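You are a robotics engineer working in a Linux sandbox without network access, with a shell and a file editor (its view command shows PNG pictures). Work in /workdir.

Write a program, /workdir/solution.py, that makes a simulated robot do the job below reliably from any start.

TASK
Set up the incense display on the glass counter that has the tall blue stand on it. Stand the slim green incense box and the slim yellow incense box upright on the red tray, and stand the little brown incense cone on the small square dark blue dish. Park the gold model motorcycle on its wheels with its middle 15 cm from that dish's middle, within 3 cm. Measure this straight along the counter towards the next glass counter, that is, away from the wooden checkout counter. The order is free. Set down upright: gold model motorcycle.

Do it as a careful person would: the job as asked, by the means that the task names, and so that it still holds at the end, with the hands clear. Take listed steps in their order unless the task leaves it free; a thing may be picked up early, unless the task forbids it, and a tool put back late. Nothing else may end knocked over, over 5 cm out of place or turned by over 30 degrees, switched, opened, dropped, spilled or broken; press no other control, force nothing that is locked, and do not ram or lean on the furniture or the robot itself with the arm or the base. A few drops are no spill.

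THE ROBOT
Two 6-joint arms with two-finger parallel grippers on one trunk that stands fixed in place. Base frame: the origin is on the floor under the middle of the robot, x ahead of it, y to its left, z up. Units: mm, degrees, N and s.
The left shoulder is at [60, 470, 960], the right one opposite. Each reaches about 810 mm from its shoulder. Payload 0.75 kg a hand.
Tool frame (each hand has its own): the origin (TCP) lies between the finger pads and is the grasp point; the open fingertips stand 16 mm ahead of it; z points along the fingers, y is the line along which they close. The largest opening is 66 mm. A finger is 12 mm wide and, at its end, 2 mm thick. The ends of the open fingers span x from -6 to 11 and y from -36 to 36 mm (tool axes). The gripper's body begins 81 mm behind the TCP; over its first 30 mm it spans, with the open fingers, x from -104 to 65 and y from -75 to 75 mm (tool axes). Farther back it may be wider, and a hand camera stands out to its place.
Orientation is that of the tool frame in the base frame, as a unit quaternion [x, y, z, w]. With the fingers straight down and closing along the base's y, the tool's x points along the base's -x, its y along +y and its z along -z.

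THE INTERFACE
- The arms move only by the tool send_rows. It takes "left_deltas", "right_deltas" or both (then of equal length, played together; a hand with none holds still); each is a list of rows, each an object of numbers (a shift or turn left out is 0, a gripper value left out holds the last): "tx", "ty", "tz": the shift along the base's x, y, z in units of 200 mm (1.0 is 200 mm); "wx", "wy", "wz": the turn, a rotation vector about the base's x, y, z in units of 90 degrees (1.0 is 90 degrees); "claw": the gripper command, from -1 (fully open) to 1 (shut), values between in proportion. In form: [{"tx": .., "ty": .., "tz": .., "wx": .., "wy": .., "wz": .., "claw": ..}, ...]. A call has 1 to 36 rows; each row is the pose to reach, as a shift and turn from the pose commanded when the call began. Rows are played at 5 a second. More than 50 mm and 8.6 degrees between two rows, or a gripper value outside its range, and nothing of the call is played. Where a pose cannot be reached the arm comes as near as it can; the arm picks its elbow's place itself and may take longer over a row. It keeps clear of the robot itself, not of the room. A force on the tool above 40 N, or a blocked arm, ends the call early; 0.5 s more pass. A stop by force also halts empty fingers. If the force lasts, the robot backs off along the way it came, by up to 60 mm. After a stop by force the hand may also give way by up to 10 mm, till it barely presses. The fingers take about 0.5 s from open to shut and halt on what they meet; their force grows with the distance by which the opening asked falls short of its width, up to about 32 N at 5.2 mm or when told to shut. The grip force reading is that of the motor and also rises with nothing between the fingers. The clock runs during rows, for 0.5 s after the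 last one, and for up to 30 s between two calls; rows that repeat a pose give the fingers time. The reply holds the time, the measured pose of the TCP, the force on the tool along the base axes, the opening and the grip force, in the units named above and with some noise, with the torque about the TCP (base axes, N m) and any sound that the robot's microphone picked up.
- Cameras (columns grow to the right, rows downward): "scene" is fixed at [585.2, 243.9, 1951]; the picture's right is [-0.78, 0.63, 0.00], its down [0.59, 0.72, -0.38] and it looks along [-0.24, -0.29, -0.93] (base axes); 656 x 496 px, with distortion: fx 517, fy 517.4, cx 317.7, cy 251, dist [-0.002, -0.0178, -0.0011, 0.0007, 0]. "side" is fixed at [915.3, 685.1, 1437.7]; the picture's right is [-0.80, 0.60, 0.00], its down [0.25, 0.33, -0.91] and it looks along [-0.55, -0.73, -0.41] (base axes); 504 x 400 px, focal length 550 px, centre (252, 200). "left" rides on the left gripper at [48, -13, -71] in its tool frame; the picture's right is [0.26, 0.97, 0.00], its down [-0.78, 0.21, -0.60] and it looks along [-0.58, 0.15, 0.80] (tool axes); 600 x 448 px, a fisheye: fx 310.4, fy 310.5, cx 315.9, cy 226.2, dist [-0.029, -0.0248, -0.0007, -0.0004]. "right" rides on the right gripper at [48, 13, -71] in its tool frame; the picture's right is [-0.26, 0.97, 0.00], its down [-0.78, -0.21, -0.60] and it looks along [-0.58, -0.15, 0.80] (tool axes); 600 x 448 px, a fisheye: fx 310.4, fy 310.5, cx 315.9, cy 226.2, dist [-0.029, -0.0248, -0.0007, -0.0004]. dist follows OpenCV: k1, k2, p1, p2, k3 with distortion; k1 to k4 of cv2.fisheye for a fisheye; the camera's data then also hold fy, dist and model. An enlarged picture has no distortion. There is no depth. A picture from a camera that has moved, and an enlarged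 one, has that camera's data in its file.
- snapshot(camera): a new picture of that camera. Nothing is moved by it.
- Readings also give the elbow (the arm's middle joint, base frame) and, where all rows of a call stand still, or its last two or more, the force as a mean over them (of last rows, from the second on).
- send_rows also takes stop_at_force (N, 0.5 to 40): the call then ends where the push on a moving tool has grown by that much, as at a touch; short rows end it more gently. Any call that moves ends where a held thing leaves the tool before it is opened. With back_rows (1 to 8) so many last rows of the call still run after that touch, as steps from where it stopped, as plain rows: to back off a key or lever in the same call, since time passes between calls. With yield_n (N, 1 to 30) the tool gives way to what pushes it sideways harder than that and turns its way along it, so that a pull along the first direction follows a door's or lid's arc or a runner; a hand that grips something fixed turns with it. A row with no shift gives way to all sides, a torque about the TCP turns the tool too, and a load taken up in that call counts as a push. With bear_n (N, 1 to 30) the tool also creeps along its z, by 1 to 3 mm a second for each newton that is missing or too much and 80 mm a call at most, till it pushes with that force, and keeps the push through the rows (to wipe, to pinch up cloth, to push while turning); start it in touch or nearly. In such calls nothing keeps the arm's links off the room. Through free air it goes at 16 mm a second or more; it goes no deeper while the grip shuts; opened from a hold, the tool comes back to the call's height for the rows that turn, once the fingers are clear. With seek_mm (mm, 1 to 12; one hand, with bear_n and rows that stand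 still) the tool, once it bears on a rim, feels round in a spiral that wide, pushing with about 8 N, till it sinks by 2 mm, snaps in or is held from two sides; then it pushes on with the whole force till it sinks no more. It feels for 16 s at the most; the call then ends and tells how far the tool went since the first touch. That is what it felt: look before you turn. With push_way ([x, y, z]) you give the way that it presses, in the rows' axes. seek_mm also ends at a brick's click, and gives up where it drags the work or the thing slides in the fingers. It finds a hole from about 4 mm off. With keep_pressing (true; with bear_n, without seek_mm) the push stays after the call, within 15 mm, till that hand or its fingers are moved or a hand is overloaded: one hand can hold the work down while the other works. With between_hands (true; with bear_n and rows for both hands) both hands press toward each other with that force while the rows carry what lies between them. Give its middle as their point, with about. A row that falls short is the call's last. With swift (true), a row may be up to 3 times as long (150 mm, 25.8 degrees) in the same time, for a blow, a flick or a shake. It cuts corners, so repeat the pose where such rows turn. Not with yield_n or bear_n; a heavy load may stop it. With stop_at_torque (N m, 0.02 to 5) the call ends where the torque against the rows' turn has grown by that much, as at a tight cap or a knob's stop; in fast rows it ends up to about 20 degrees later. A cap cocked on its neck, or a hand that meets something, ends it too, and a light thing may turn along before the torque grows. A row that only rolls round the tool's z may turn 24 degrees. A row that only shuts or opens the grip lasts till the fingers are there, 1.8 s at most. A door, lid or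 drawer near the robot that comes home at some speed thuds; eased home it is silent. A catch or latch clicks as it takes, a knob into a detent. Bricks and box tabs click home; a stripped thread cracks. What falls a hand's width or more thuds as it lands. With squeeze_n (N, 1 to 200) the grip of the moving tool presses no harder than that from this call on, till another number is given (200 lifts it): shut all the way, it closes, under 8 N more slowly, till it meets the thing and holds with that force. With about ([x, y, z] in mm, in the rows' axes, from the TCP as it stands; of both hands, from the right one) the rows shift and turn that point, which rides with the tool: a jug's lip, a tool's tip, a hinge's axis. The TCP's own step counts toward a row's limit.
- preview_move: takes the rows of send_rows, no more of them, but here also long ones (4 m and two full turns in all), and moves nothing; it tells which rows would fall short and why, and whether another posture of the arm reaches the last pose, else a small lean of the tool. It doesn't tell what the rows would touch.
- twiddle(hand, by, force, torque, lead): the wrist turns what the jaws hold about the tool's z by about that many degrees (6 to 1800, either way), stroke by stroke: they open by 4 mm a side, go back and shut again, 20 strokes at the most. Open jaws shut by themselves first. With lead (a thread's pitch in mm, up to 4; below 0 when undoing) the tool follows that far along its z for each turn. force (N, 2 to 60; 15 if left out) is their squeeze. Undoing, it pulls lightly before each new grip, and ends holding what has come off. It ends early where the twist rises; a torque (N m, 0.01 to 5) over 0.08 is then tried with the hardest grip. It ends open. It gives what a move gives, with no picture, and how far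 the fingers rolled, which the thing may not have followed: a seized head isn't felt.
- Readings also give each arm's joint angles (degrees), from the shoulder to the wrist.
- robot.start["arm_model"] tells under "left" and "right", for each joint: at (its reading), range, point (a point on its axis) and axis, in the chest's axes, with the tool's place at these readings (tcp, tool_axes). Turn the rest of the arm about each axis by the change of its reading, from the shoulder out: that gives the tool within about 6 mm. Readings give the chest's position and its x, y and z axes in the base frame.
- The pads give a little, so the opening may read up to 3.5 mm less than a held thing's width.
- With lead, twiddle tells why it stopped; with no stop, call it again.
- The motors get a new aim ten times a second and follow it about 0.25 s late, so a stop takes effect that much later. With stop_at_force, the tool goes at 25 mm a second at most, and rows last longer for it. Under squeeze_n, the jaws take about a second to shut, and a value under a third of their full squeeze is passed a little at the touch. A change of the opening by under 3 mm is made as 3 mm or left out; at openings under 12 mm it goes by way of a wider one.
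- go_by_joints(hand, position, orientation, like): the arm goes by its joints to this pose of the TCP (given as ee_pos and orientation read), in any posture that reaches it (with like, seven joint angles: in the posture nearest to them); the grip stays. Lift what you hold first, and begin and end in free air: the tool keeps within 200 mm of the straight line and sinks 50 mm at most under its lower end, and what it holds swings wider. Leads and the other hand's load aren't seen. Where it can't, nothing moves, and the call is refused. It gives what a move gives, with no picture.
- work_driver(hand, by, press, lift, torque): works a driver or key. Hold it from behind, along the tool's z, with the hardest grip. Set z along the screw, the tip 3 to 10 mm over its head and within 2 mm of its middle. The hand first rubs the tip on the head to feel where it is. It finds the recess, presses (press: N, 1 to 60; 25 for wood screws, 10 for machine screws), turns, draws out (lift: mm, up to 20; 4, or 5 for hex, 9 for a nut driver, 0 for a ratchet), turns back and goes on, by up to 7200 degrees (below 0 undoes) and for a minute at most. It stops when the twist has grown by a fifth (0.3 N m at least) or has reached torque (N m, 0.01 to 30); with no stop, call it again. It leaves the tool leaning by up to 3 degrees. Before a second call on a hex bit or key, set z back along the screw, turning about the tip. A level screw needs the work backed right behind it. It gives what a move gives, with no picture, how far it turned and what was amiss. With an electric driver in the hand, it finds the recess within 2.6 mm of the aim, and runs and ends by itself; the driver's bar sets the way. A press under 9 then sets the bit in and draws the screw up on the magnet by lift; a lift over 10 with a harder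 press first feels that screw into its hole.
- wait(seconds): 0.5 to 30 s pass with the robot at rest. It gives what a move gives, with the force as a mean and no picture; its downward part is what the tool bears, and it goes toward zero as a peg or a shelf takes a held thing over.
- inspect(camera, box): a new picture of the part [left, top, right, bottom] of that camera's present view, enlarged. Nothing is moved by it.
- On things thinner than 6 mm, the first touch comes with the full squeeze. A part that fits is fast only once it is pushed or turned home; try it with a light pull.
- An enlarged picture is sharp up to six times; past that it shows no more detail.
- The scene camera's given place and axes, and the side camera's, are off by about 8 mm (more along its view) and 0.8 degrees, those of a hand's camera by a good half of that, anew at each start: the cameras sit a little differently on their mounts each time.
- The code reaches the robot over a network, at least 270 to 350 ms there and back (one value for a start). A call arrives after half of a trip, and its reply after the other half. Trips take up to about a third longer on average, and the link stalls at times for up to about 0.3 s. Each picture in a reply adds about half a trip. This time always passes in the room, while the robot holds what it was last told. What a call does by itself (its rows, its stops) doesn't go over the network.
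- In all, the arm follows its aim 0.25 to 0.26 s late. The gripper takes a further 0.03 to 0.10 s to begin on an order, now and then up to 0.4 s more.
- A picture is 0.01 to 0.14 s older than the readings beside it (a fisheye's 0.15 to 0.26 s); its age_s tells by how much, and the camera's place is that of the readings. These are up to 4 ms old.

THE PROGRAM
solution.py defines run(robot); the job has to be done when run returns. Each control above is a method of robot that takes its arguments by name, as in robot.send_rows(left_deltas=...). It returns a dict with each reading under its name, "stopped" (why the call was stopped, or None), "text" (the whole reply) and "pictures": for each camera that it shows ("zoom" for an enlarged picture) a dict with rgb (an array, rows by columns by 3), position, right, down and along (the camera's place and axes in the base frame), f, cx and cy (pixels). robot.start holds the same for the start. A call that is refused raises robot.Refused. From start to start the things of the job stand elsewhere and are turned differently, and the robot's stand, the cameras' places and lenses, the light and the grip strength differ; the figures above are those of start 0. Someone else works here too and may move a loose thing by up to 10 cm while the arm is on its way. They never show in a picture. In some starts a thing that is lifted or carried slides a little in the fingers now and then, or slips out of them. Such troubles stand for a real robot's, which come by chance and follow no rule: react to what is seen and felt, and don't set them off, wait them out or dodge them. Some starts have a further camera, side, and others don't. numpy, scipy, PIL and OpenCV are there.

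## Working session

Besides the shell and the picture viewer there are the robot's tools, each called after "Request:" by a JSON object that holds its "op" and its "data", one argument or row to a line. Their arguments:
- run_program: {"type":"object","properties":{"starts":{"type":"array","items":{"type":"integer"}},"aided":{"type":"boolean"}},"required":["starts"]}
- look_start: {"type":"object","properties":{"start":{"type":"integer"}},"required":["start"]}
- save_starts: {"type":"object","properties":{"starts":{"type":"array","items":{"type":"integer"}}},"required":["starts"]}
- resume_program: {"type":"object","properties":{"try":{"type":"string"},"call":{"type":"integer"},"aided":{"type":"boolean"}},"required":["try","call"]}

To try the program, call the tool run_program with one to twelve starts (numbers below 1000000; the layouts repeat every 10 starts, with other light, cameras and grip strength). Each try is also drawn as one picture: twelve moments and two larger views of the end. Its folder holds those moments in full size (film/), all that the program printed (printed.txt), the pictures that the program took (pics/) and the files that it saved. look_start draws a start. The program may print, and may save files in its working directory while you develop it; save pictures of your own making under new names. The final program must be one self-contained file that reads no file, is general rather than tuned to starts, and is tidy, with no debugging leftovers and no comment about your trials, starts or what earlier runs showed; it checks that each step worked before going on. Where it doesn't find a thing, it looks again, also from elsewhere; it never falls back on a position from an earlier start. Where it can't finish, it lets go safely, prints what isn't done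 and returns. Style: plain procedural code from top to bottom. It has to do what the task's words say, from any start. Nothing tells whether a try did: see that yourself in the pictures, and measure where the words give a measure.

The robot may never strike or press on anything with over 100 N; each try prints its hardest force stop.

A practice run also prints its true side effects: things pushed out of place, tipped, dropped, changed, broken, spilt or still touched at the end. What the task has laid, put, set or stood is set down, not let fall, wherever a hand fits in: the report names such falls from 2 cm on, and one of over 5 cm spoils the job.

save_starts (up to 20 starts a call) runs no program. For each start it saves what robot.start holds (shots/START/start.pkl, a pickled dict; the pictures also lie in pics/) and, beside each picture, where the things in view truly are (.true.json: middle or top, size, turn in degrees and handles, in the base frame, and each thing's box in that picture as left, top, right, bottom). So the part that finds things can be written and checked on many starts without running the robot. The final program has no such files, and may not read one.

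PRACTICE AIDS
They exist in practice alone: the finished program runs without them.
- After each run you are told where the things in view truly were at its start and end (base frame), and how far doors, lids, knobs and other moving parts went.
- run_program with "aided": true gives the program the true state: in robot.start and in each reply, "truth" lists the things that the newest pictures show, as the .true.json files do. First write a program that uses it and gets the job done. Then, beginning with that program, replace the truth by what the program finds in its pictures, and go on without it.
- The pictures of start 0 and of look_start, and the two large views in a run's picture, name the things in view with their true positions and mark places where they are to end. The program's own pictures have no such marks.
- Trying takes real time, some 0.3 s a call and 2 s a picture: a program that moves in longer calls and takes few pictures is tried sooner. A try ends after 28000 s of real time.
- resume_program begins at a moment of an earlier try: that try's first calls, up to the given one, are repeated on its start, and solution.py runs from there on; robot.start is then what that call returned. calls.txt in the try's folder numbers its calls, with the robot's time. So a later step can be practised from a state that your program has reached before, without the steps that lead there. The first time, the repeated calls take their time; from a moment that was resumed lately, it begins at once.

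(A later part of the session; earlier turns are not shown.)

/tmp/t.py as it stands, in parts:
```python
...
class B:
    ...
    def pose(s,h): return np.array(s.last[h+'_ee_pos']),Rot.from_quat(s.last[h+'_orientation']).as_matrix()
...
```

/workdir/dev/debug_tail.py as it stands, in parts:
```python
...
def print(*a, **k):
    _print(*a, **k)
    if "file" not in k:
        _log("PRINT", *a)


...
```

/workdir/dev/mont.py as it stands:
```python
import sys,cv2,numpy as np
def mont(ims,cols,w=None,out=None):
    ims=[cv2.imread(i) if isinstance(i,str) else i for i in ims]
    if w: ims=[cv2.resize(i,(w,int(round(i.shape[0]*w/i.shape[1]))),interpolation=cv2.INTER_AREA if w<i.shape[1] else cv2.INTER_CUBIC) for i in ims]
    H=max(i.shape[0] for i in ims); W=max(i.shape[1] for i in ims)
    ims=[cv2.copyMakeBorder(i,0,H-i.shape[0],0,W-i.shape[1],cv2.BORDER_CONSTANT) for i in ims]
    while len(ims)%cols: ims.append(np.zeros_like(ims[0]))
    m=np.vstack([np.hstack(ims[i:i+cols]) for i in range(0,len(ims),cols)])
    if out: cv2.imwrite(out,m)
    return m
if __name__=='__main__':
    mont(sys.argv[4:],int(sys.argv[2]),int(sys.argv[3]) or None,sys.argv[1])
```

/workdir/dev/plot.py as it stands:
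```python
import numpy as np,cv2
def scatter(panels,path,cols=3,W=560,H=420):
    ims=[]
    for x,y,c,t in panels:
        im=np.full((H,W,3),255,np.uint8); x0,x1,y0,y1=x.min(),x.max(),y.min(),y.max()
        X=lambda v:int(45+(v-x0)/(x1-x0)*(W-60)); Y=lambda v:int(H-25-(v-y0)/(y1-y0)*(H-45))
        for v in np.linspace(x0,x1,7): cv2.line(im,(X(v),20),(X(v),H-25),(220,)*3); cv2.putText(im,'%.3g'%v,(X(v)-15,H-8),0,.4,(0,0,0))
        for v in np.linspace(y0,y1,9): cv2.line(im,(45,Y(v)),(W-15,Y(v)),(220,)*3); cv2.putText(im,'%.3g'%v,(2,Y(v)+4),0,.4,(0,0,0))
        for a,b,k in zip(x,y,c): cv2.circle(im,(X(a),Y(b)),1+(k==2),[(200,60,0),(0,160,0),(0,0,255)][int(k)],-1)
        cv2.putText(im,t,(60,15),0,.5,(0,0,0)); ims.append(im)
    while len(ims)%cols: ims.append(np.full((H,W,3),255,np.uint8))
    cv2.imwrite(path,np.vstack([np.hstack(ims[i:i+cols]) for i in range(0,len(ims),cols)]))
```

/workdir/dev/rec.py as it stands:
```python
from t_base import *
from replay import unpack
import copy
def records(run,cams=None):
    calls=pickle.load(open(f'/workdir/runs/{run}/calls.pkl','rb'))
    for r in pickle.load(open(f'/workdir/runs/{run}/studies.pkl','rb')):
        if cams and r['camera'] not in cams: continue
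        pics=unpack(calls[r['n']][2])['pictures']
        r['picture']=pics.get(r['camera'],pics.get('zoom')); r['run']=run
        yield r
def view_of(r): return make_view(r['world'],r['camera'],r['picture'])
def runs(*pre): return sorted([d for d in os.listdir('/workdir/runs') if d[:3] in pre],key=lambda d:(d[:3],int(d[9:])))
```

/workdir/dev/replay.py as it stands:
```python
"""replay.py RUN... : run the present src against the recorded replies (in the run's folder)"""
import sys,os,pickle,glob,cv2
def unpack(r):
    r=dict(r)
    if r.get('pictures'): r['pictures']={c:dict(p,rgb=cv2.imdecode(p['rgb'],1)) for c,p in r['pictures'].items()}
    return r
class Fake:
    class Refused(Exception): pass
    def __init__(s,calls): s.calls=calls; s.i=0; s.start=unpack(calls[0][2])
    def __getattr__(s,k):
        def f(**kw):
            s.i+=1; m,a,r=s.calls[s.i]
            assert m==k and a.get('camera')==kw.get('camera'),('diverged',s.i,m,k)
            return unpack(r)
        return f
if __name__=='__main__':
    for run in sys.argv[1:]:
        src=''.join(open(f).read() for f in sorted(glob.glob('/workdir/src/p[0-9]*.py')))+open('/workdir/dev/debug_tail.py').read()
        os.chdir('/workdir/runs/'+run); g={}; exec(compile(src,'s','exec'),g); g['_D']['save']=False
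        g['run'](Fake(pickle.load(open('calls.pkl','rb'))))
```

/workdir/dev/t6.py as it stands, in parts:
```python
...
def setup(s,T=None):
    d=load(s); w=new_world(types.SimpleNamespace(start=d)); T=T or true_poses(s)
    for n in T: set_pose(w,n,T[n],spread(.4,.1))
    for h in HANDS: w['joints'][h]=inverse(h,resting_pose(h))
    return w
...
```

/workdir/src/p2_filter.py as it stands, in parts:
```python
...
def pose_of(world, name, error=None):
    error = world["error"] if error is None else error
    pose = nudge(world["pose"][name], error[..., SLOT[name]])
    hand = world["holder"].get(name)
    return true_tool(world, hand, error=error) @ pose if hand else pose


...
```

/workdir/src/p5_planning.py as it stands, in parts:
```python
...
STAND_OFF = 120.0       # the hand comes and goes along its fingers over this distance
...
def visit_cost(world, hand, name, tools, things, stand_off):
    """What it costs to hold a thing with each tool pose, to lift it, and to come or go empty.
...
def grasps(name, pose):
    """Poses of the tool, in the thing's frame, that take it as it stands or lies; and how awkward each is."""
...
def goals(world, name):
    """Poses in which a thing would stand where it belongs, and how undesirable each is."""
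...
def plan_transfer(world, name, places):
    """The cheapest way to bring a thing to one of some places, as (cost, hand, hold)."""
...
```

```bash
cd /workdir && grep -n -v "^ *[0-9]* *[0-9.]* *\(  study\|      \)" runs/013_start26/log.txt | head -120; cat dev/f5.py; cat dev/f4.py
```

```text
1:   6    7.2   STAND [ 540. -660.]
4:   6    7.2   search scene tray True [ 697.7 -269.1  935. ] 
5:   7    7.2   search scene dish True [ 508.8 -104.2  935. ] 
6:   8    7.2   search scene green box True [ 496.5 -265.   935. ] e[ 2.5 -1.   0. ] y-1 t0/0
7:   9    7.2   search scene yellow box True [ 415.3 -375.2  935. ] e[ 3.4 -1.2 -0. ] y-0 t0/0
8:  10    7.2   search scene cone True [520.6 -25.8 935. ] e[ 3.6 -2.8  0. ] y0 t0/0
9:  11    7.2   search scene motorcycle True [570.3 110.5 935. ] e[ 3.3 -2.5 -0. ] y0 t0/0
17:  13   18.2   FINGERS right 1.00 [ 0.   0.3 -5. ]
26:  17   27.9   FINGERS left 0.96 [ 2.6 -0.2 -1.2]
34:  19   32.8   opening left (66,) 66.0
35:  19   32.8   opening right (66,) 66.0
36:  19   32.8 LOOK_AROUND
45:  20   32.8   opening left (66,) 66.0
46:  20   32.8   opening right (66,) 66.0
47:  20   32.8     cost green box goals 9.9 right
48:  20   32.8     cost yellow box goals 1.2 right
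49:  20   32.8     cost cone goals 0.6 right
50:  20   32.8     cost motorcycle goals 4.9 left
51:  20   32.8 PLAN right yellow box hold [ 0.  -0.7 -0.7] goals
52:  20   32.8 PICK_UP right yellow box
53:  21   41.5   round right [ 342.8 -312.7 1106.7] miss [ 2.2  1.4  0.4  0.2 -0.3 -0.2] w66.0
54:  21   41.5   opening right (66,) 66.0
68:  24   46.2     straight right miss [-0.7 -0.5 -0.7 -0.2  0.4  0.2]
69:  24   46.2   exactly right [ 380.9 -348.2 1059.9] miss [-0.7 -0.5 -0.7 -0.2  0.4  0.2]
82:  27   50.4     straight right miss [ 1.  -0.9  0.5 -0.1  0.  -0. ]
83:  27   50.4   exactly right [ 402.8 -368.1 1033. ] miss [ 1.  -0.9  0.5 -0.1  0.  -0. ]
94:  30   53.4     straight right miss [ 0.2 -0.7  0.2 -0.1 -0.  -0.1]
95:  30   53.4   exactly right [ 408.9 -373.2 1026.3] miss [ 0.2 -0.7  0.2 -0.1 -0.  -0.1]
96:  31   56.4   opening right (0, 8) 39.3
97:  31   56.4 PUT_DOWN right yellow box
98:  32   59.2     straight right miss [ 0.2  1.3  0.9  0.2 -0.4 -0.2]
99:  32   59.2   exactly right [ 408.7 -372.4 1066.4] miss [ 0.2  1.3  0.9  0.2 -0.4 -0.2]
100:  33   59.2   seat yellow box [-0.2  0.5  1.1  0.5  0.2  0.2] w39.3 low 40 e[-1.3 -0.8 -0.7] y0 t1/1
110:  36   63.4   seat yellow box [-0.5  0.7  1.   0.5  0.4  0.2] w39.3 low 41 e[-2.5 -0.3 -0.8] y1 t1/1
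120:  39   67.3   seat yellow box [-0.1  0.2  0.8  0.2 -0.1  0.2] w39.3 low 39 e[-2.5 -0.8 -1.7] y0 t0/0
131:  42   71.0   seat yellow box [-0.2  0.2  1.1  0.3  0.3  0.3] w39.3 low 41 e[-2.2 -1.8 -2. ] y0 t1/1
142:  45   74.8   seat yellow box [-0.1  0.1  1.2  0.4  0.4  0.3] w39.3 low 41 e[-2.2 -1.5 -1.6] y0 t1/1
153:  48   78.6   seat yellow box [-0.   0.1  1.3  0.4  0.4  0.2] w39.3 low 39 e[-2.6 -2.3 -2.2] y0 t1/1
164:  51   82.7   seat yellow box [0.1 0.1 1.2 0.3 0.2 0.2] w39.3 low 39 e[-1.8 -1.3 -2.5] y1 t1/1
175:  54   86.3   seat yellow box [-0.2  0.5  1.2  0.4  0.3  0.1] w39.3 low 41 e[-2.4 -1.3 -2.9] y-0 t1/1
187:  57   90.2   seat yellow box [ 0.3 -0.   1.3  0.2  0.1  0.2] w39.3 low 41 e[-3.1 -1.8 -2.5] y0 t0/0
199:  60   94.0   seat yellow box [ 0.4 -0.   1.4  0.2  0.1  0.3] w39.3 low 40 e[-3.7 -0.2 -1.2] y-0 t1/1
211:  63   97.8   seat yellow box [0.4 0.  1.4 0.3 0.2 0.2] w39.3 low 40 e[-3.9 -0.9 -0.8] y0 t0/1
221:  66  101.5   seat yellow box [0.1 0.  1.4 0.2 0.2 0.3] w39.3 low 41 e[-3.5  0.2 -1.3] y-0 t0/0
231:  69  105.1   seat yellow box [0.2 0.  1.4 0.1 0.2 0.3] w39.3 low 41 e[-3.3  0.3 -1.6] y-0 t0/0
241:  72  108.9   seat yellow box [-0.   0.   1.6  0.2  0.6  0.2] w39.3 low 41 e[-3.9  1.  -0.4] y-0 t1/0
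250:  75  112.8   seat yellow box [-0.   0.1  1.6  0.1  0.6  0.2] w39.3 low 40 e[-4.5  1.2 -0.7] y0 t0/0
259:  78  116.6   seat yellow box [0.  0.2 1.6 0.2 0.6 0. ] w39.3 low 45 e[-4.6  1.9  0.5] y-0 t0/0
268:  81  120.3   seat yellow box [0.2 0.2 1.6 0.2 0.5 0. ] w39.3 low 35 e[-4.   1.8 -0.1] y-0 t0/0
277:  84  124.2   seat yellow box [-0.7  0.2  1.6  0.2  1.   0. ] w39.3 low 40 e[-4.3  1.2  0.2] y-1 t0/0
285:  87  128.1   seat yellow box [-1.  -0.   1.5  0.   1.2  0. ] w39.3 low 42 e[-4.2  1.2  0.1] y-1 t0/1
294:  90  131.8   seat yellow box [-0.3 -0.2  1.6 -0.1  0.8  0.2] w39.3 low 42 e[-3.6  1.4  0.3] y-0 t0/1
303:  93  135.7   seat yellow box [-0.8 -0.2  1.6 -0.1  1.   0.3] w39.3 low 42 e[-4.   1.1 -0.6] y0 t0/0
312:  95  138.9    STOPPED stopped in row 4 (right hand): the force on the tool passed its limit at 40 N (the readings are from after the stop); the commanded pose is now the measured one
313:  95  138.9 PRINT Trying again: stopped in row 4 (right hand): the force on the tool passed its limit at 40 N (the readings are from after the stop); the commanded pose is now the measured one
314:  95  138.9   opening left (66,) 66.0
315:  95  138.9 PUT_DOWN right yellow box
316:  96  140.5     straight right miss [-2.2 -0.8  8.3  0.1 -0.6 -0.2]
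317:  97  142.0    STOPPED stopped in row 3 (right hand): the force on the tool passed its limit at 40 N (the readings are from after the stop); the commanded pose is now the measured one
318:  97  142.0 PRINT Setting it down here: stopped in row 3 (right hand): the force on the tool passed its limit at 40 N (the readings are from after the stop); the commanded pose is now the measured one
319:  97  142.0 LOWER right yellow box
320:  98  144.0    STOPPED stopped in row 6 (right hand): the force on the tool passed its limit at 40 N (the readings are from after the stop); the commanded pose is now the measured one
321:  98  144.0 PRINT Trying again: stopped in row 6 (right hand): the force on the tool passed its limit at 40 N (the readings are from after the stop); the commanded pose is now the measured one
322:  98  144.0   opening left (66,) 66.0
323:  98  144.0 PUT_DOWN right yellow box
324:  99  146.3     straight right miss [-1.6 -0.7  4.3  0.2 -0.3 -0.1]
325:  99  146.3   exactly right [ 728.4 -305.1 1067.1] miss [-1.6 -0.7  4.3  0.2 -0.3 -0.1]
326: 100  146.3   seat yellow box [-1.5 -0.2  1.6 -0.1  1.5 -0.2] w39.3 low 36 e[-4.   1.4  0.1] y-0 t3/3
335: 102  150.6    STOPPED stopped in row 4 (right hand): the force on the tool passed its limit at 40 N (the readings are from after the stop); the commanded pose is now the measured one
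336: 102  150.6 PRINT Setting it down here: stopped in row 4 (right hand): the force on the tool passed its limit at 40 N (the readings are from after the stop); the commanded pose is now the measured one
337: 102  150.6 LOWER right yellow box
338: 103  152.3    STOPPED stopped in row 5 (right hand): the force on the tool passed its limit at 40 N (the readings are from after the stop); the commanded pose is now the measured one
339: 103  152.3 PRINT Trying again: stopped in row 5 (right hand): the force on the tool passed its limit at 40 N (the readings are from after the stop); the commanded pose is now the measured one
340: 103  152.3   opening left (66,) 66.0
341: 103  152.3 PUT_DOWN right yellow box
342: 104  154.7     straight right miss [-1.4  0.5  8.1  0.3 -0.7  0.1]
343: 105  156.2     straight right miss [-1.1 -1.3  3.6 -0.2 -0.1 -0.2]
344: 105  156.2   exactly right [ 727.3 -300.5 1067.5] miss [-1.1 -1.3  3.6 -0.2 -0.1 -0.2]
345: 106  156.2   seat yellow box [-1.2 -0.2  1.7 -0.2  1.3 -0. ] w39.3 low 38 e[-3.1  1.5  0.6] y0 t4/4
354: 107  156.2 PRINT Setting it down here: there is no clear way for the right hand
355: 107  156.2 LOWER right yellow box
356: 108  161.0    STOPPED stopped in row 7 (right hand): the force on the tool passed its limit at 40 N (the readings are from after the stop); the commanded pose is now the measured one
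357: 108  161.0 PRINT Trying again: stopped in row 7 (right hand): the force on the tool passed its limit at 40 N (the readings are from after the stop); the commanded pose is now the measured one
358: 108  161.0   opening left (66,) 66.0
359: 108  161.0 PUT_DOWN right yellow box
360: 109  162.6     straight right miss [-1.8 -0.7  9.6  0.2 -0.6 -0.1]
361: 110  164.2    STOPPED stopped in row 3 (right hand): the force on the tool passed its limit at 40 N (the readings are from after the stop); the commanded pose is now the measured one
362: 110  164.2 PRINT Setting it down here: stopped in row 3 (right hand): the force on the tool passed its limit at 40 N (the readings are from after the stop); the commanded pose is now the measured one
363: 110  164.2 LOWER right yellow box
364: 111  166.0    STOPPED stopped in row 6 (right hand): the force on the tool passed its limit at 40 N (the readings are from after the stop); the commanded pose is now the measured one
365: 111  166.0 PRINT Trying again: stopped in row 6 (right hand): the force on the tool passed its limit at 40 N (the readings are from after the stop); the commanded pose is now the measured one
366: 111  166.0   opening left (66,) 66.0
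367: 111  166.0 PUT_DOWN right yellow box
368: 112  168.1     straight right miss [-2.3  0.2  5.   0.2 -0.6  0.1]
369: 113  169.3     straight right miss [-2.6 -0.3 11.9  0.3 -0.8 -0. ]
370: 114  170.8     straight right miss [ 1.7 -0.6 -5.2 -0.1  0.2 -0.1]
371: 115  172.2     straight right miss [-0.4 -1.   1.1 -0.1  0.2 -0.1]
372: 115  172.2   exactly right [ 728.3 -300.3 1067.2] miss [-0.4 -1.   1.1 -0.1  0.2 -0.1]
373: 116  172.2   seat yellow box [-1.4 -0.2  1.6 -0.1  1.4 -0.2] w39.3 low 40 e[-3.3  1.3  0.7] y0 t3/3
382: 118  176.5    STOPPED stopped in row 5 (right hand): the force on the tool passed its limit at 40 N (the readings are from after the stop); the commanded pose is now the measured one
383: 118  176.5 PRINT Setting it down here: stopped in row 5 (right hand): the force on the tool passed its limit at 40 N (the readings are from after the stop); the commanded pose is now the measured one
384: 118  176.5 LOWER right yellow box
385: 119  178.2    STOPPED stopped in row 5 (right hand): the force on the tool passed its limit at 40 N (the readings are from after the stop); the commanded pose is now the measured one
386: 119  178.2 PRINT Trying again: stopped in row 5 (right hand): the force on the tool passed its limit at 40 N (the readings are from after the stop); the commanded pose is now the measured one
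387: 119  178.2   opening left (66,) 66.0
388: 119  178.2 PUT_DOWN right yellow box
389: 120  179.6     straight right miss [-1.7 -0.7  9.2  0.1 -0.9 -0.1]
390: 121  181.1    STOPPED stopped in row 3 (right hand): the force on the tool passed its limit at 40 N (the readings are from after the stop); the commanded pose is now the measured one
391: 121  181.1 PRINT Setting it down here: stopped in row 3 (right hand): the force on the tool passed its limit at 40 N (the readings are from after the stop); the commanded pose is now the measured one
392: 121  181.1 LOWER right yellow box
393: 122  183.0    STOPPED stopped in row 5 (right hand): the force on the tool passed its limit at 40 N (the readings are from after the stop); the commanded pose is now the measured one
394: 122  183.0 PRINT Trying again: stopped in row 5 (right hand): the force on the tool passed its limit at 40 N (the readings are from after the stop); the commanded pose is now the measured one
395: 122  183.0   opening left (66,) 66.0
396: 122  183.0 PUT_DOWN right yellow box
397: 123  185.1     straight right miss [-0.8 -0.7  7.   0.1 -0.4 -0.3]
398: 124  186.4     straight right miss [  0.5   1.2 -14.2  -0.2   0.9   0.5]
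399: 125  188.2    STOPPED stopped in row 3 (right hand): the force on the tool passed its limit at 40 N (the readings are from after the stop); the commanded pose is now the measured one
400: 125  188.2 PRINT Setting it down here: stopped in row 3 (right hand): the force on the tool passed its limit at 40 N (the readings are from after the stop); the commanded pose is now the measured one
401: 125  188.2 LOWER right yellow box
402: 126  189.8    STOPPED stopped in row 4 (right hand): the force on the tool passed its limit at 40 N (the readings are from after the stop); the commanded pose is now the measured one
from rec import *
import collections
np.set_printoptions(precision=2)
D=pickle.load(open('/tmp/forces.pkl','rb'))
def jw(h,q):
    P=forward(frame(SHOULDER[h]),q+1e-5*np.eye(7,6))[1]@frame((0,0,-200)); return (P[:3,:3,3]-P[-1,:3,3]).T/1e-5/1000
lam=.05; G=collections.defaultdict(list)
for run,i,h,q,W,st in D:
    if q[2]>70*DEG: continue
    J=jw(h,q); t=J.T@W[:3]+lam**2*np.linalg.solve(J,W[:3]); G[int(run[9:]),h].append(t[2]-t[1]/2)
for k in sorted(G):
    a=np.array(G[k]); p,m=a[a>2.6],a[a<-2.6]
    print(k,len(p),'%.2f+-%.2f'%(np.median(p),p.std()) if len(p) else '',len(m),'%.2f'%np.median(m) if len(m) else '')
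for q3 in range(30,75,5):
    q=np.array([0,35,q3,0,40,0])*DEG; J=jw('right',q)
    print(q3,*['%.1f'%np.linalg.norm(np.linalg.solve(J@J.T+lam**2*np.eye(3),J@t)) for t in ([.3,-2.4,2.8],[.3,4.8,-1.9],[.3,-2.4,-1.9],[.3,4.8,2.8],[.3,0,2.8],[.3,4.8,0])])
from rec import *
from plot import scatter
np.set_printoptions(precision=2)
D=pickle.load(open('/tmp/forces.pkl','rb'))
def jw(h,q):
    P=forward(frame(SHOULDER[h]),q+1e-5*np.eye(7,6))[1]@frame((0,0,-200)); return (P[:3,:3,3]-P[-1,:3,3]).T/1e-5/1000
lam=float(sys.argv[1]); R=[]
for run,i,h,q,W,st in D:
    J=jw(h,q); t=J.T@W[:3]+lam**2*np.linalg.solve(J,W[:3]); u,f,tl=levers(q)
    R.append([q[2]/DEG,*t,st,h=='left',(u+f+.4*tl),f+.4*tl])
R=np.array(R); c=np.where(R[:,4]>0,2,R[:,5])
scatter([(x,np.clip(y,-6,6),c,t) for x,y,t in ((R[:,0],R[:,1],'t1 q3'),(R[:,0],R[:,2],'t2 q3'),(R[:,0],R[:,3],'t3 q3'),(R[:,6],R[:,2],'t2 load'),(R[:,7],R[:,3],'t3 load'),(R[:,2],R[:,3],'t3 t2'))],'/tmp/m.png')
```

```bash
cd /workdir && cat src/p3*.py; cat dev/t_base.py dev/t9.py dev/t8.py dev/rec.py
```

```text
# ---------------------------------------------------------------- pictures

def lens(view, points):
    """Directions in the camera's frame as distorted image coordinates of focal length 1."""
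    x, y, z = np.moveaxis(points, -1, 0)
    k = view.get("dist")
    if view.get("model") == "fisheye":
        r = np.hypot(x, y) + 1e-9
        angle = np.minimum(np.arctan2(r, z), 1.4)
        scale = angle * np.polyval([*k[3::-1], 1], angle ** 2) / r
        return np.stack([x * scale, y * scale], -1)
    a, b = x / np.maximum(z, 1e-3), y / np.maximum(z, 1e-3)
    if k is not None:
        r2 = np.minimum(a * a + b * b, 1.5)
        scale = np.polyval([k[4], k[1], k[0], 1], r2) + 2 * np.clip(k[2] * b + k[3] * a, -0.1, 0.1)
        a, b = a * scale + k[3] * r2, b * scale + k[2] * r2
    return np.stack([a, b], -1)


def project(view, points):
    return np.clip(lens(view, points) * view["focal"] + view["centre"], -1e4, 1e4)


def rays(view, pixels):
    """Unit directions in the camera's frame through these pixels."""
    wanted = (pixels - view["centre"]) / view["focal"]
    guess = wanted
    for _ in range(10):
        r = np.linalg.norm(guess, axis=-1, keepdims=True) + 1e-9
        angle = np.minimum(r, 1.4) if view.get("model") == "fisheye" else np.arctan(r)
        direction = np.concatenate([guess / r * np.sin(angle), np.cos(angle)], -1)
        guess = guess + wanted - lens(view, direction)
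    return direction


def sample(image, pixels):
    pixels = pixels.astype(np.float32)
    return cv2.remap(image, pixels[..., 0], pixels[..., 1], cv2.INTER_LINEAR, borderMode=cv2.BORDER_REPLICATE)


def solid(mask):
    """A colour mask without the holes that print and highlights leave."""
    mask = cv2.morphologyEx(mask.astype(np.uint8), cv2.MORPH_CLOSE, np.ones((3, 3), np.uint8))
    contours = cv2.findContours(mask, cv2.RETR_EXTERNAL, cv2.CHAIN_APPROX_SIMPLE)[0]
    return cv2.drawContours(mask, contours, -1, 1, -1).astype(np.float32)


def by_hand(world, camera, name):
    """Whether a thing is in or right next to the hand on which a camera rides."""
    return (camera in HANDS and name in world["pose"]
            and np.linalg.norm(middle(name, pose_of(world, name)) - true_tool(world, camera)[:3, 3]) < 80)


def make_view(world, camera, picture):
    """A picture with its lens, its colour masks and the joint readings at which it was taken."""
    view = {key: picture[key] for key in ("dist", "model") if key in picture}
    image = cv2.GaussianBlur((picture["rgb"] * world["gains"][camera] / 255).astype(np.float32), (0, 0), 0.7)
    hue, saturation, value = cv2.split(cv2.cvtColor(image, cv2.COLOR_RGB2HSV))
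    mask = {}
    for name, (own_hue, tolerance, least_saturation, least_value) in COLOUR.items():
        if by_hand(world, camera, name):        # there it is shaded, and tinted by what is under it
            tolerance, least_value = tolerance + 8, least_value / 3
        near = abs((hue - own_hue + 180) % 360 - 180) < tolerance
        mask[name] = solid(near & (saturation > least_saturation) & (value > least_value))
    view.update(camera=camera, image=image, mask=mask, given=camera_frame(picture),
                focal=np.array([picture["f"], picture.get("fy", picture["f"])]),
                centre=np.array([picture["cx"], picture["cy"]]))
    if camera in HANDS:
        view["joints"] = inverse(camera, view["given"] @ invert(world["mount"][camera]))
    return view


def take(world, camera, around=None, reach=None):
    """A new view from a camera, enlarged to the given reach around a point if there is one."""
    robot = world["robot"]
    if around is None:
        view = make_view(world, camera, robot.snapshot(camera=camera)["pictures"][camera])
        if camera in HANDS:
            note_joints(world, camera, view["joints"])
        return view
    whole = make_view(world, camera, robot.start["pictures"][camera])
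    point = carry(invert(camera_pose(world, whole)), around[None])[0]
    size = np.array(whole["image"].shape[1::-1])
    half = np.minimum(size / size[1] * reach * whole["focal"] / np.linalg.norm(point), size / 2)
    centre = np.clip(project(whole, point), half, size - half)
    box = [int(v) for v in (*(centre - half), *(centre + half))]
    return make_view(world, camera, robot.inspect(camera=camera, box=box)["pictures"]["zoom"])


# ---------------------------------------------------------------- outlines (in the camera's frame)

def silhouette(points):
    """The corners of a convex part's outline in their order, and the outward normals of its sides."""
    axis = unit(unit(points).mean(0))
    across = unit(np.cross(axis, [0.6, 0.8, 0.01]))
    flat = points @ np.c_[across, np.cross(axis, across)] / np.maximum(points @ axis, 1.0)[:, None]
    corners = points[cv2.convexHull(1000 * flat.astype(np.float32), returnPoints=False).ravel()]
    normals = unit(np.cross(corners, np.roll(corners, -1, 0)))
    return corners, normals * -np.sign((normals @ axis).sum())


def along_outline(corners, count):
    """Points evenly spread round an outline, and the sides that they lie on."""
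    following = np.roll(corners, -1, 0)
    ends = np.r_[0, np.cumsum(np.linalg.norm(unit(following) - unit(corners), axis=1))]
    place = np.interp((np.arange(count) + 0.5) / count * ends[-1], ends, np.arange(len(ends)))
    side = np.minimum(place.astype(int), len(corners) - 1)
    near, far = (np.linalg.norm(c[side], axis=1) for c in (corners, following))
    share = (place - side) * near / ((place - side) * near + (1 - place + side) * far)
    return corners[side] + share[:, None] * (following - corners)[side], side


def outline(view, parts, pose, count=80):
    """Points on the outline of several convex parts, their pixels and the outward directions there."""
    shapes = [silhouette(carry(pose, part)) for part in parts]
    lengths = [np.linalg.norm(unit(corners) - np.roll(unit(corners), 1, 0), axis=1).sum() for corners, _ in shapes]
    points, normals = [], []
    for (corners, sides), length in zip(shapes, lengths):
        own, side = along_outline(corners, int(count * length / max(lengths)) + 1)
        free = np.ones(len(own), bool)
        for other in shapes:
            if other[0] is not corners:
                free &= (own @ other[1].T).max(1) > 1.5
        points.append(own[free])
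        normals.append(sides[side][free])
    points, normals = np.vstack(points), np.vstack(normals)
    pixels = project(view, points)
    tangent = unit(project(view, points + 0.1 * np.cross(normals, unit(points))) - pixels)
    return points, pixels, tangent[:, ::-1] * [-1, 1]


def paint(view, image, parts, pose, margin):
    for part in parts:
        points = carry(pose, part)
        if points[:, 2].max() > 0:
            polygon = project(view, along_outline(silhouette(points)[0], 60)[0]).round().astype(np.int32)
            cv2.fillPoly(image, [polygon], 1)
            cv2.polylines(image, [polygon], True, 1, 2 * margin + 1)


def hidden(world, view, name=None):
    """The pixels in which a thing can't be seen; with no name, those that don't show the room."""
    eye = invert(camera_pose(world, view))
    image = np.ones(view["image"].shape[:2], np.float32)
    image[4:-4, 4:-4] = 0
    camera = view["camera"]
    if view.get("model") == "fisheye":
        rows, columns = np.indices(image.shape)
        image[np.hypot(columns - view["centre"][0], rows - view["centre"][1]) > 0.98 * view["focal"][0]] = 1
    for hand in HANDS:
        tool, opening = eye @ true_tool(world, hand, view.get("joints") if hand == camera else None), world["opening"][hand]
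        if hand == camera:
            paint(view, image, finger_parts(FINGER_ROOT, opening), tool, 6)
            if name != "fingers":
                paint(view, image, finger_parts(FINGER_TIP, opening), tool, 4)
        elif camera not in HANDS:
            centres, radii = arm_spheres(hand, *true_links(world, hand), opening)
            centres = carry(eye, centres)
            for centre, pixel, radius in zip(centres, project(view, centres), radii):
                if centre[2] > 100:
                    cv2.circle(image, tuple(int(v) for v in pixel), int(radius * view["focal"][0] / centre[2]), 1, -1)
    if name != "fingers":
        distance = {other: np.linalg.norm(middle(other, eye @ pose_of(world, other))) for other in world["pose"]}
        for other in distance:
            in_front = name in (None, "tray", "dish") or distance[other] < distance.get(name, 0)
            if other != name and in_front and (other in LOOSE or name is None and other != "stand"):
                paint(view, image, SHAPE[other], eye @ pose_of(world, other), 3)
    return image


def best_shift(view, name, parts, pose, covered, reach):
    """Slide an outline over the picture by up to reach pixels: how well it fits at best, and where."""
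    points, pixels, outward = outline(view, parts, pose, 48)
    depth = max(1.5, DETAIL[name] * view["focal"][0] / np.linalg.norm(points, axis=1).mean())
    steps = int(np.clip(reach / (0.6 * depth), 1, 20))
    shifts = np.mgrid[-steps:steps + 1, -steps:steps + 1].reshape(2, -1).T * reach / steps
    tried = pixels + shifts[:, None]
    contrast = sum(np.clip(sample(view["mask"][name], tried - d * outward)
                           - sample(view["mask"][name], tried + d * outward), -1, 1) for d in (depth, depth / 2)) / 2
    visible = 1 - sample(covered, tried)
    score = (contrast * visible).sum(1) / (0.7 * visible.sum(1) + 0.3 * len(pixels))
    score -= 0.02 * np.linalg.norm(shifts, axis=1) / reach
    return score.max(), shifts[score.argmax()]


def find_edges(view, name, pixels, outward, reach):
    """Where the thing's colour ends along each outward direction, and whether it does."""
    offsets = np.arange(-reach - 3, reach + 4)
    profile = sample(view["mask"][name], pixels[:, None] + offsets[:, None] * outward[:, None])
    drop = np.lib.stride_tricks.sliding_window_view(profile, 7, axis=1) @ np.array([1, 1, 1, 0, -1, -1, -1]) / 3
    best = (drop - 0.2 * abs(offsets[3:-3]) / reach).argmax(1)
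    edges = pixels + (best - reach)[:, None] * outward
    colours = sample(view["image"], edges[:, None] + np.linspace(-3, 3, 25)[:, None] * outward[:, None])
    inner, outer = colours[:, :3].mean(1, keepdims=True), colours[:, -3:].mean(1, keepdims=True)
    share = ((colours - outer) * (inner - outer)).sum(2) / (((inner - outer) ** 2).sum(2) + 1e-9)
    edges = edges + (np.clip(share, 0, 1).mean(1, keepdims=True) - 0.5) * 6.25 * outward
    return edges, drop[np.arange(len(best)), best] > 0.6


def fit_outline(view, name, parts, guess, freedom, covered, roughness=1.0):
    """Fit a pose to the edges, with freedom as the covariance of the guess.

    Gives the pose, the step and covariance that the edges alone would ask for, the share of the
    visible outline that lies on an edge and the share of the outline that is visible.
    """
    pose, stiffness = guess, np.linalg.inv(freedom)
    detail = roughness * DETAIL[name] * view["focal"][0] / np.linalg.norm(carry(guess, np.vstack(parts).mean(0)[None]))
    for reach in np.ceil(np.clip(detail * np.array([2, 1.4, 1, 0.6, 0.4, 0.2, 0.2]), 3, 40)).astype(int):
        points, pixels, outward = outline(view, parts, pose)
        edges, found = find_edges(view, name, pixels, outward, reach)
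        visible = sample(covered, pixels[None])[0] < 0.5
        found &= visible & (sample(covered, edges[None])[0] < 0.5)
        ray = rays(view, edges)
        normal = unit(np.cross(rays(view, edges + outward[:, ::-1] * [-1, 1]), ray))
        pixel_size = np.linalg.norm(points, axis=1) / view["focal"][0]
        noise = np.hypot(0.5 * pixel_size, 0.9 if name in ("motorcycle", "stand") else 0.3)
        miss = (normal * points).sum(1) / noise
        slope = np.c_[normal, np.cross(points - pose[:3, 3], normal)] / noise[:, None]
        step, scale = np.zeros(6), np.maximum(2.0, (reach - 3) * pixel_size / noise / 2)
        for _ in range(4):
            weight = 0.3 * found / (1 + ((miss + slope @ step) / scale) ** 2) ** 2
            step = -np.linalg.solve(slope.T * weight @ slope + stiffness,
                                    slope.T * weight @ miss + stiffness @ step_between(guess, pose))
        pose = nudge(pose, step)
    miss = miss + slope @ step
    slope = np.c_[slope, np.ones(len(slope))]       # blur may swell or shrink the whole outline
    covariance = np.linalg.inv(slope.T * weight @ slope + np.diag(np.r_[spread(300, 60), 0.6] ** -2))
    wish = -covariance @ (slope.T * weight @ miss)
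    return {"pose": pose, "wish": wish[:6], "noise": covariance[:6, :6], "visible": visible.mean(),
            "match": (found & (abs(miss) < 3)).sum() / max(visible.sum(), 12)}


import sys,types,pickle,time,glob,json
sys.path.insert(0,'/workdir/dev')
from lib import load,truth,STARTS
from mont import mont
import os
exec(compile(''.join(open(f).read() for f in sorted(glob.glob('/workdir/src/p[0-9]*.py'))),'core','exec'))
np.set_printoptions(precision=1,suppress=True,linewidth=170)
KEY={'green box':'green','yellow box':'yellow','cone':'cone','dish':'dish','tray':'tray','motorcycle':'bike'}
STAND={0:(590,-470),1:(590,-370),2:(540,-520),3:(590,-470),4:(540,-320),5:(590,-470),6:(540,-620),7:(540,-420),8:(540,-420),9:(540,-420)}
def true_poses(s):
    T=truth(s); o={n:frame([*T[k][:2],935],[0,0,(T[k][2]+(180 if k=='bike' else 0))*DEG]) for n,k in KEY.items() if k in T}
    o['stand']=frame([*STAND[s%10],935]); return o
def drawn(view,items,sc=1):
    im=np.clip(view['image'][...,::-1],0,1)**.75; im=cv2.resize((im*255).astype(np.uint8),None,fx=sc,fy=sc)
    for parts,pose,col in items:
        if carry(pose,np.vstack(parts))[:,2].min()<0: continue
        for a in (outline(view,parts,pose,120)[1]+.5)*sc-.5: cv2.circle(im,(int(a[0]*16),int(a[1]*16)),10,col,-1,cv2.LINE_AA,4)
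    return im
from t6 import *
a,b=int(sys.argv[1]),int(sys.argv[2])
def layout(i):
    rng=np.random.default_rng(i); s=i%10; T0=true_poses(s); w=setup(s)
    for k in range(2000):
        T={'stand':T0['stand']}
        for n in WANTED:
            p=T0[n][:3,3]+np.r_[rng.normal(size=2)*45,0]
            yaw=np.arctan2(T0[n][1,0],T0[n][0,0]) if n in('motorcycle','dish') else rng.random()*6.3
            if n=='motorcycle' and rng.random()<.2: yaw+=rng.normal()*.5
            T[n]=frame(p,[0,0,yaw])
        ok=all(T[n][0,3]>T['stand'][0,3]-255 for n in WANTED) and T['tray'][0,3]<720 and T['dish'][0,3]<650
        if not ok: continue
        for n in T: set_pose(w,n,T[n],spread(.4,.1))
        if any(clearance(*thing_spheres(n,T[n]),obstacles(w,[m for m in THINGS if m!=n]))<(10 if n in LOOSE else 1) for n in LOOSE+('dish',)): continue
        P=frame([*parking_spot(w),GLASS])
        if clearance(*thing_spheres('motorcycle',P),obstacles(w,['tray']))<15: continue
        return w
for i in (range(a,b) if b>a else map(int,sys.argv[3].split(","))):
    w=layout(i); L=[]
    d={n:pose_of(w,n)[:2,3].round().astype(int).tolist() for n in WANTED}
    notes=simulate(w,lambda *x:L.append(' '.join(map(str,x))))
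    if notes:
        print(i,notes,d,flush=True)
        if any('UNDONE' in n or 'noroute' in n for n in notes) or len(sys.argv)>3: print('\n'.join(L),flush=True)
from t6 import *
name=sys.argv[1].replace('_',' '); N=int(sys.argv[2]); rng=np.random.default_rng(int(sys.argv[3]) if len(sys.argv)>3 else 0)
def sim(w,say):
    notes=[]
    for k in range(6):
        t0=time.time(); tr=next_transfer(w); t1=time.time()
        if not tr: break
        h,hold,n,places=tr; w['tries'].append(n)
        c=plan_transfer(w,n,places)[0]
        a=pose_of(w,n)@hold; R=[]
        def go(T):
            r=route(w,h,T); R.append('None' if r is None else '%.0f'%(np.linalg.norm(np.diff(r[:,:3,3],axis=0),axis=1).sum()))
            w['joints'][h]=joints_for(w,h,T); return r
        go(backed(a,STAND_OFF)); w['joints'][h]=joints_for(w,h,a); set_pose(w,n,pose_of(w,n),np.zeros(6),h)
        w['joints'][h]=joints_for(w,h,aloft(n,pose_of(w,n))@hold)
        c2,_,goal=best_placing(w,h,n,hold[None],np.zeros(1),*places(w,n)); b=goal@hold
        r=go(aloft(n,goal)@hold); low=lowest(n,r@invert(hold)).min()-GLASS if r is not None else -1
        set_pose(w,n,settle(w,n,goal),spread(.4,.1)); w['joints'][h]=joints_for(w,h,backed(b,84)); go(resting_pose(h))
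        def ht(T): 
            hd=np.arctan2(-T[0,1],T[1,1]); return '%4.0f/%3.0f'%(hd/DEG,np.arctan2(T[0,2]*np.cos(hd)+T[1,2]*np.sin(hd),-T[2,2])/DEG)
        say('  %-10s %5s c%5.1f'%(n,h,c),ht(a),ht(b),goal[:2,3].round(),'tilt %.0f low %.0f'%(tilt_of(goal)/DEG,low),R,places.__name__,'%.1fs'%(t1-t0))
        if 'None' in R: notes.append('noroute%d '%R.index('None')+n)
        notes.append(places.__name__[:5])
    return notes+['UNDONE '+n for n in LOOSE if not in_place(w,n)]
for i in range(N):
    s=i%10; w=setup(s); P0=pose_of(w,name)
    # finish the others
    for n in LOOSE:
        if n==name or name!='cone' and n not in BOXES or name=='cone' and n=='motorcycle' and i%2: continue
        c,h,hold=plan_transfer(w,n,goals)
        if hold is not None: set_pose(w,n,best_placing(w,h,n,hold[None],np.zeros(1),*goals(w,n))[2],spread(.4,.1))
    if name!='cone':
        for n in ('cone','motorcycle'): w.setdefault('skip',[]).append(n)
    while True:
        f=rng.random()*.8; p=P0[:3,3]*(1-f)+pose_of(w,base_of(name))[:3,3]*f+np.r_[rng.normal(size=2)*15,0]
        phi=rng.random()*360
        P=settle(w,name,frame(p)@spin(2,phi*DEG)@spin(1,LYING[name])@spin(2,0 if name in BOXES else rng.random()*6))
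        if clearance(*thing_spheres(name,P),obstacles(w,[n for n in THINGS if n!=name]))>2: break
    set_pose(w,name,P,spread(.4,.1))
    if name!='cone':
        for n in ('cone','motorcycle'):
            c,h,hold=plan_transfer(w,n,goals)
            if hold is not None: set_pose(w,n,best_placing(w,h,n,hold[None],np.zeros(1),*goals(w,n))[2],spread(.4,.1))
    print('layout',s,p[:2].round(),'phi %.0f'%phi); print('   ',sim(w,print),flush=True)
from t_base import *
from replay import unpack
import copy
def records(run,cams=None):
    calls=pickle.load(open(f'/workdir/runs/{run}/calls.pkl','rb'))
    for r in pickle.load(open(f'/workdir/runs/{run}/studies.pkl','rb')):
        if cams and r['camera'] not in cams: continue
        pics=unpack(calls[r['n']][2])['pictures']
        r['picture']=pics.get(r['camera'],pics.get('zoom')); r['run']=run
        yield r
def view_of(r): return make_view(r['world'],r['camera'],r['picture'])
def runs(*pre): return sorted([d for d in os.listdir('/workdir/runs') if d[:3] in pre],key=lambda d:(d[:3],int(d[9:])))
```

```bash
cd /workdir/dev && time python3 t6.py 2>&1 | tail -62
```

```text
[-19.2 -40.1 104.   -0.  116.1   0.8] [-69.2  -5.9  73.2  18.1 106.8 -68. ] [-59.9   9.7  57.6  14.   91.7 -31.9]
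[ 19.2 -40.1 104.    0.  116.1  -0.8] [ 69.2  -5.9  73.2 -18.1 106.8  68. ] [ 59.9   9.7  57.6 -14.   91.7  31.9]
layout 0
  yellow box  right cost   6.4   29/54   30/54 [ 666.6 -174. ] [32.7 63.5  8.5 30.2] ['206/104', '336/57', '517/74'] goals 1.7s 1.8s
  green box   right cost   3.0   41/42   15/42 [ 586.7 -155.6] [ 26.2  68.4 -18.5  46.8] ['368/96', '268/62', '459/74'] goals 1.0s 1.8s
  cone         left cost   0.5   -2/24  -30/24 [526. 130.] [29.5 69.5  3.4 57.2] ['314/95', '172/64', '456/69'] goals 0.2s 1.0s
  motorcycle   left cost   1.2   -0/12   -0/12 [526. 280.] [22.4 72.   5.  74.6] ['256/84', '132/68', '381/61'] goals 0.1s 1.4s
[]
layout 1
  yellow box  right cost   5.7   30/48   15/48 [ 595.3 -119.5] [ 29.6  65.6 -26.2  42.4] ['232/104', '495/59', '510/75'] goals 2.4s 2.6s
  green box   right cost   5.3   72/36   -0/36 [ 531.7 -159.3] [ 22.9  71.  -26.5  60.2] ['411/74', '154/64', '468/62'] goals 1.6s 2.6s
  cone         left cost   1.1  -56/30    0/30 [467.  86.] [28.7 72.6 26.4 61.6] ['474/73', '155/64', '466/70'] goals 0.2s 1.1s
  motorcycle   left cost  20.7   -0/12   -0/12 [467. 236.] [15.5 77.9  6.6 76.6] ['296/72', '87/73', '349/65'] goals 0.1s 1.5s
[]
layout 2
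  yellow box  right cost   4.0  -11/54   30/54 [585.6 -86.3] [ 27.5  72.3 -14.6  27.3] ['287/104', '225/67', '475/81'] goals 1.6s 2.1s
  green box   right cost   3.6   74/42   45/42 [ 594.4 -175. ] [25.6 69.4 18.9 46.5] ['426/83', '306/63', '461/75'] goals 1.0s 1.9s
  cone         left cost   1.9   32/36   15/36 [547. 150.] [33.5 66.8 34.1 63.4] ['344/81', '253/62', '494/66'] goals 0.2s 1.1s
  motorcycle   left cost  20.7   -0/18   -0/18 [547. 300.] [20.5 71.4  6.9 71.5] ['241/89', '182/67', '382/62'] goals 0.1s 1.4s
[]
layout 3
  yellow box  right cost   8.2  -31/60   30/60 [ 683.6 -165. ] [34.9 63.2 12.1 22.4] ['368/72', '301/58', '530/78'] goals 1.2s 1.9s
  green box   right cost   4.0   27/48   30/48 [ 603.9 -132.8] [27.5 69.2 -3.  35.5] ['452/81', '296/63', '475/80'] goals 0.7s 1.7s
  cone         left cost   4.6  -13/48  -15/48 [636. 131.] [37.2 65.9 27.3 33.7] ['449/91', '97/62', '539/80'] goals 0.1s 1.0s
  motorcycle   left cost   7.7   -0/30  -15/30 [636. 281.] [31.5 61.3  2.2 57.2] ['256/99', '193/57', '454/63'] goals 0.0s 1.4s
[]
layout 4
  yellow box  right cost   5.6  -14/54   45/54 [532.4   8. ] [31.9 64.9 -0.7 29.2] ['388/86', '257/59', '636/79'] goals 2.9s 2.9s
  green box   right cost   2.7   86/54   -0/54 [ 568.5 -117.5] [ 28.6  70.4 -49.7  49.5] ['426/76', '291/65', '604/78'] goals 1.6s 2.5s
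  cone         left cost   0.9   -3/30   -0/30 [549. 164.] [29.4 71.6 21.8 56.6] ['325/98', '163/67', '453/72'] goals 0.2s 1.1s
  motorcycle   left cost  20.7   -0/18   -0/18 [549. 314.] [19.8 72.4  6.4 70.9] ['279/79', '109/68', '380/63'] goals 0.1s 1.5s
[]
layout 5
  green box   right cost   6.2   -4/54   45/54 [579.5 -66.3] [29.1 69.6 16.2 28.7] ['279/104', '251/64', '489/74'] goals 1.3s 2.2s
  yellow box  right cost   1.7   -0/36   30/36 [ 564.6 -151. ] [24.8 68.1 -2.2 51.2] ['224/104', '212/61', '447/71'] goals 1.2s 2.1s
  cone         left cost   2.3  -60/36   30/36 [455. 147.] [27.3 77.3 37.3 74.1] ['408/97', '161/68', '413/69'] goals 0.3s 1.1s
  motorcycle   left cost  20.7   -0/12   -0/12 [455. 297.] [ 7.6 88.9  5.4 72.8] ['321/63', '71/79', '311/77'] goals 0.1s 1.5s
[]
layout 6
  yellow box  right cost   5.8  -42/60   30/60 [ 727.4 -322.2] [34.8 63.3 42.  31. ] ['219/104', '384/56', '505/80'] goals 2.0s 2.8s
  green box   right cost   2.1    6/42   15/42 [ 633.4 -266.2] [23.8 72.2 -5.8 42.3] ['293/104', '140/66', '435/79'] goals 1.0s 1.9s
  cone        right cost   2.1   42/42   45/42 [ 510. -102.] [21.2 90.  10.9 27.5] ['465/86', '80/68', '433/97'] goals 0.1s 1.0s
  motorcycle   left cost  26.6   -0/48  -15/48 [510.  48.] [27.7 70.6 37.6 46.5] ['446/72', '86/61', '467/78'] goals 0.0s 1.4s
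[]
layout 7
  green box   right cost   7.9   83/48   45/48 [592.8 -52.1] [36.9 53.1  9.7 42.8] ['326/104', '298/45', '527/68'] goals 1.9s 2.4s
  yellow box  right cost   4.2  -28/42   15/42 [ 589.  -159.5] [ 26.1  68.5 -18.1  46.6] ['301/84', '183/62', '495/75'] goals 0.6s 1.6s
  cone         left cost   2.7   38/36  -30/36 [599. 152.] [32.3 68.8  0.6 42.8] ['361/74', '347/64', '479/76'] goals 0.1s 1.0s
  motorcycle   left cost  21.7   -0/30   -0/30 [599. 302.] [22.9 70.9 12.1 58.5] ['232/101', '271/66', '411/69'] goals 0.0s 1.4s
['q45 green box']
layout 8
  green box   right cost   0.9   58/48   45/48 [559.1 -60.6] [28.9 66.8  9.1 36.9] ['441/96', '295/60', '487/73'] goals 3.1s 2.8s
  yellow box  right cost   1.6  -22/30   30/30 [ 514.8 -134.3] [21.9 70.5 -4.6 58. ] ['282/84', '180/63', '450/69'] goals 1.5s 2.3s
  cone         left cost   0.7  -39/24  -30/24 [549. 151.] [30.9 67.1  1.7 58. ] ['232/104', '219/62', '453/67'] goals 0.3s 1.1s
  motorcycle   left cost   2.3   -0/18   -0/18 [549. 301.] [21.1 75.   7.  67.2] ['212/101', '173/71', '388/67'] goals 0.0s 1.4s
[]
layout 9
  cone         left cost   0.8  -42/30  -30/30 [553. 132.] [30.  70.6  3.5 49.6] ['348/100', '164/66', '464/74'] goals 1.9s 1.0s
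  yellow box  right cost   8.2  -27/66    0/66 [ 649.1 -194.1] [ 29.2  76.7 -70.3  33.3] ['310/102', '264/72', '548/85'] goals 1.5s 1.6s
  green box   right cost   2.4   12/36   15/36 [ 564.7 -177.7] [ 22.8  71.2 -13.9  52.3] ['395/76', '172/64', '468/69'] goals 0.8s 1.7s
  motorcycle   left cost   2.0   -0/18   -0/18 [553. 282.] [23.4 71.3  7.6 68.8] ['260/91', '127/67', '397/64'] goals 0.0s 1.2s
[]
real	1m43.588s
user	1m41.631s
sys	0m2.112s
```

```bash
cd /workdir/dev && cat > u10.py <<'EOF'
from t6 import *
for s in (1,2,4):
    w=setup(s); n='motorcycle'
    print(s, plan_transfer(w,n,goals)[0], goals(w,n)[1].min(), pose_of(w,n)[:2,0])
    holds,awk=grasps(n,pose_of(w,n)); pose=pose_of(w,n)
    c=visit_cost(w,'left',n,pose@holds,np.broadcast_to(pose,holds.shape),STAND_OFF)[0]; print('  pick',np.sort(c+awk)[:4])
    poses,costs=goals(w,n); print(costs)
EOF
python3 u10.py
```

```text
1 20.20929647935547 0.0 [1. 0.]
  pick [0.1 0.1 0.2 0.4]
[ 0.   1.4  5.1 10.3 15.6 21.9 23.8 22.4 16.6 11.7  6.9  3.3  2.   3.3  6.9 11.7 16.7 23.4 24.8 22.9 15.7 10.3  5.1  1.4]
2 20.323172862915662 0.0 [ 1. -0.]
  pick [0.  0.1 0.1 0.4]
[ 0.   1.4  5.1 10.3 15.6 21.9 23.8 22.4 16.6 11.7  6.9  3.3  2.   3.3  6.9 11.7 16.7 23.4 24.8 22.9 15.7 10.3  5.1  1.4]
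4 20.31187391131514 0.0 [1. 0.]
  pick [0.2 0.2 0.4 0.8]
[ 0.   1.4  5.1 10.3 15.6 21.9 23.8 22.4 16.6 11.7  6.9  3.3  2.   3.3  6.9 11.7 16.7 23.4 24.8 22.9 15.7 10.3  5.1  1.4]
```

```bash
cd /workdir && ls shots | head -50 | tr '\n' ' '; ls shots/1 shots/1/pics; python3 dev/mont.py /tmp/m.png 3 640 shots/1/pics/*scene.png shots/2/pics/*scene.png shots/4/pics/*scene.png shots/5/pics/*scene.png shots/7/pics/*scene.png shots/6/pics/*scene.png
```

```text
0 1 10 11 12 13 14 15 16 17 18 19 2 20 21 22 24 25 26 27 28 29 3 30 31 32 33 34 35 37 38 39 4 5 6 7 8 9 shots/1:
pics
start.pkl

shots/1/pics:
000_left.json
000_left.png
000_left.true.json
000_right.json
000_right.png
000_right.true.json
000_scene.json
000_scene.png
000_scene.true.json
000_side.json
000_side.png
000_side.true.json
```

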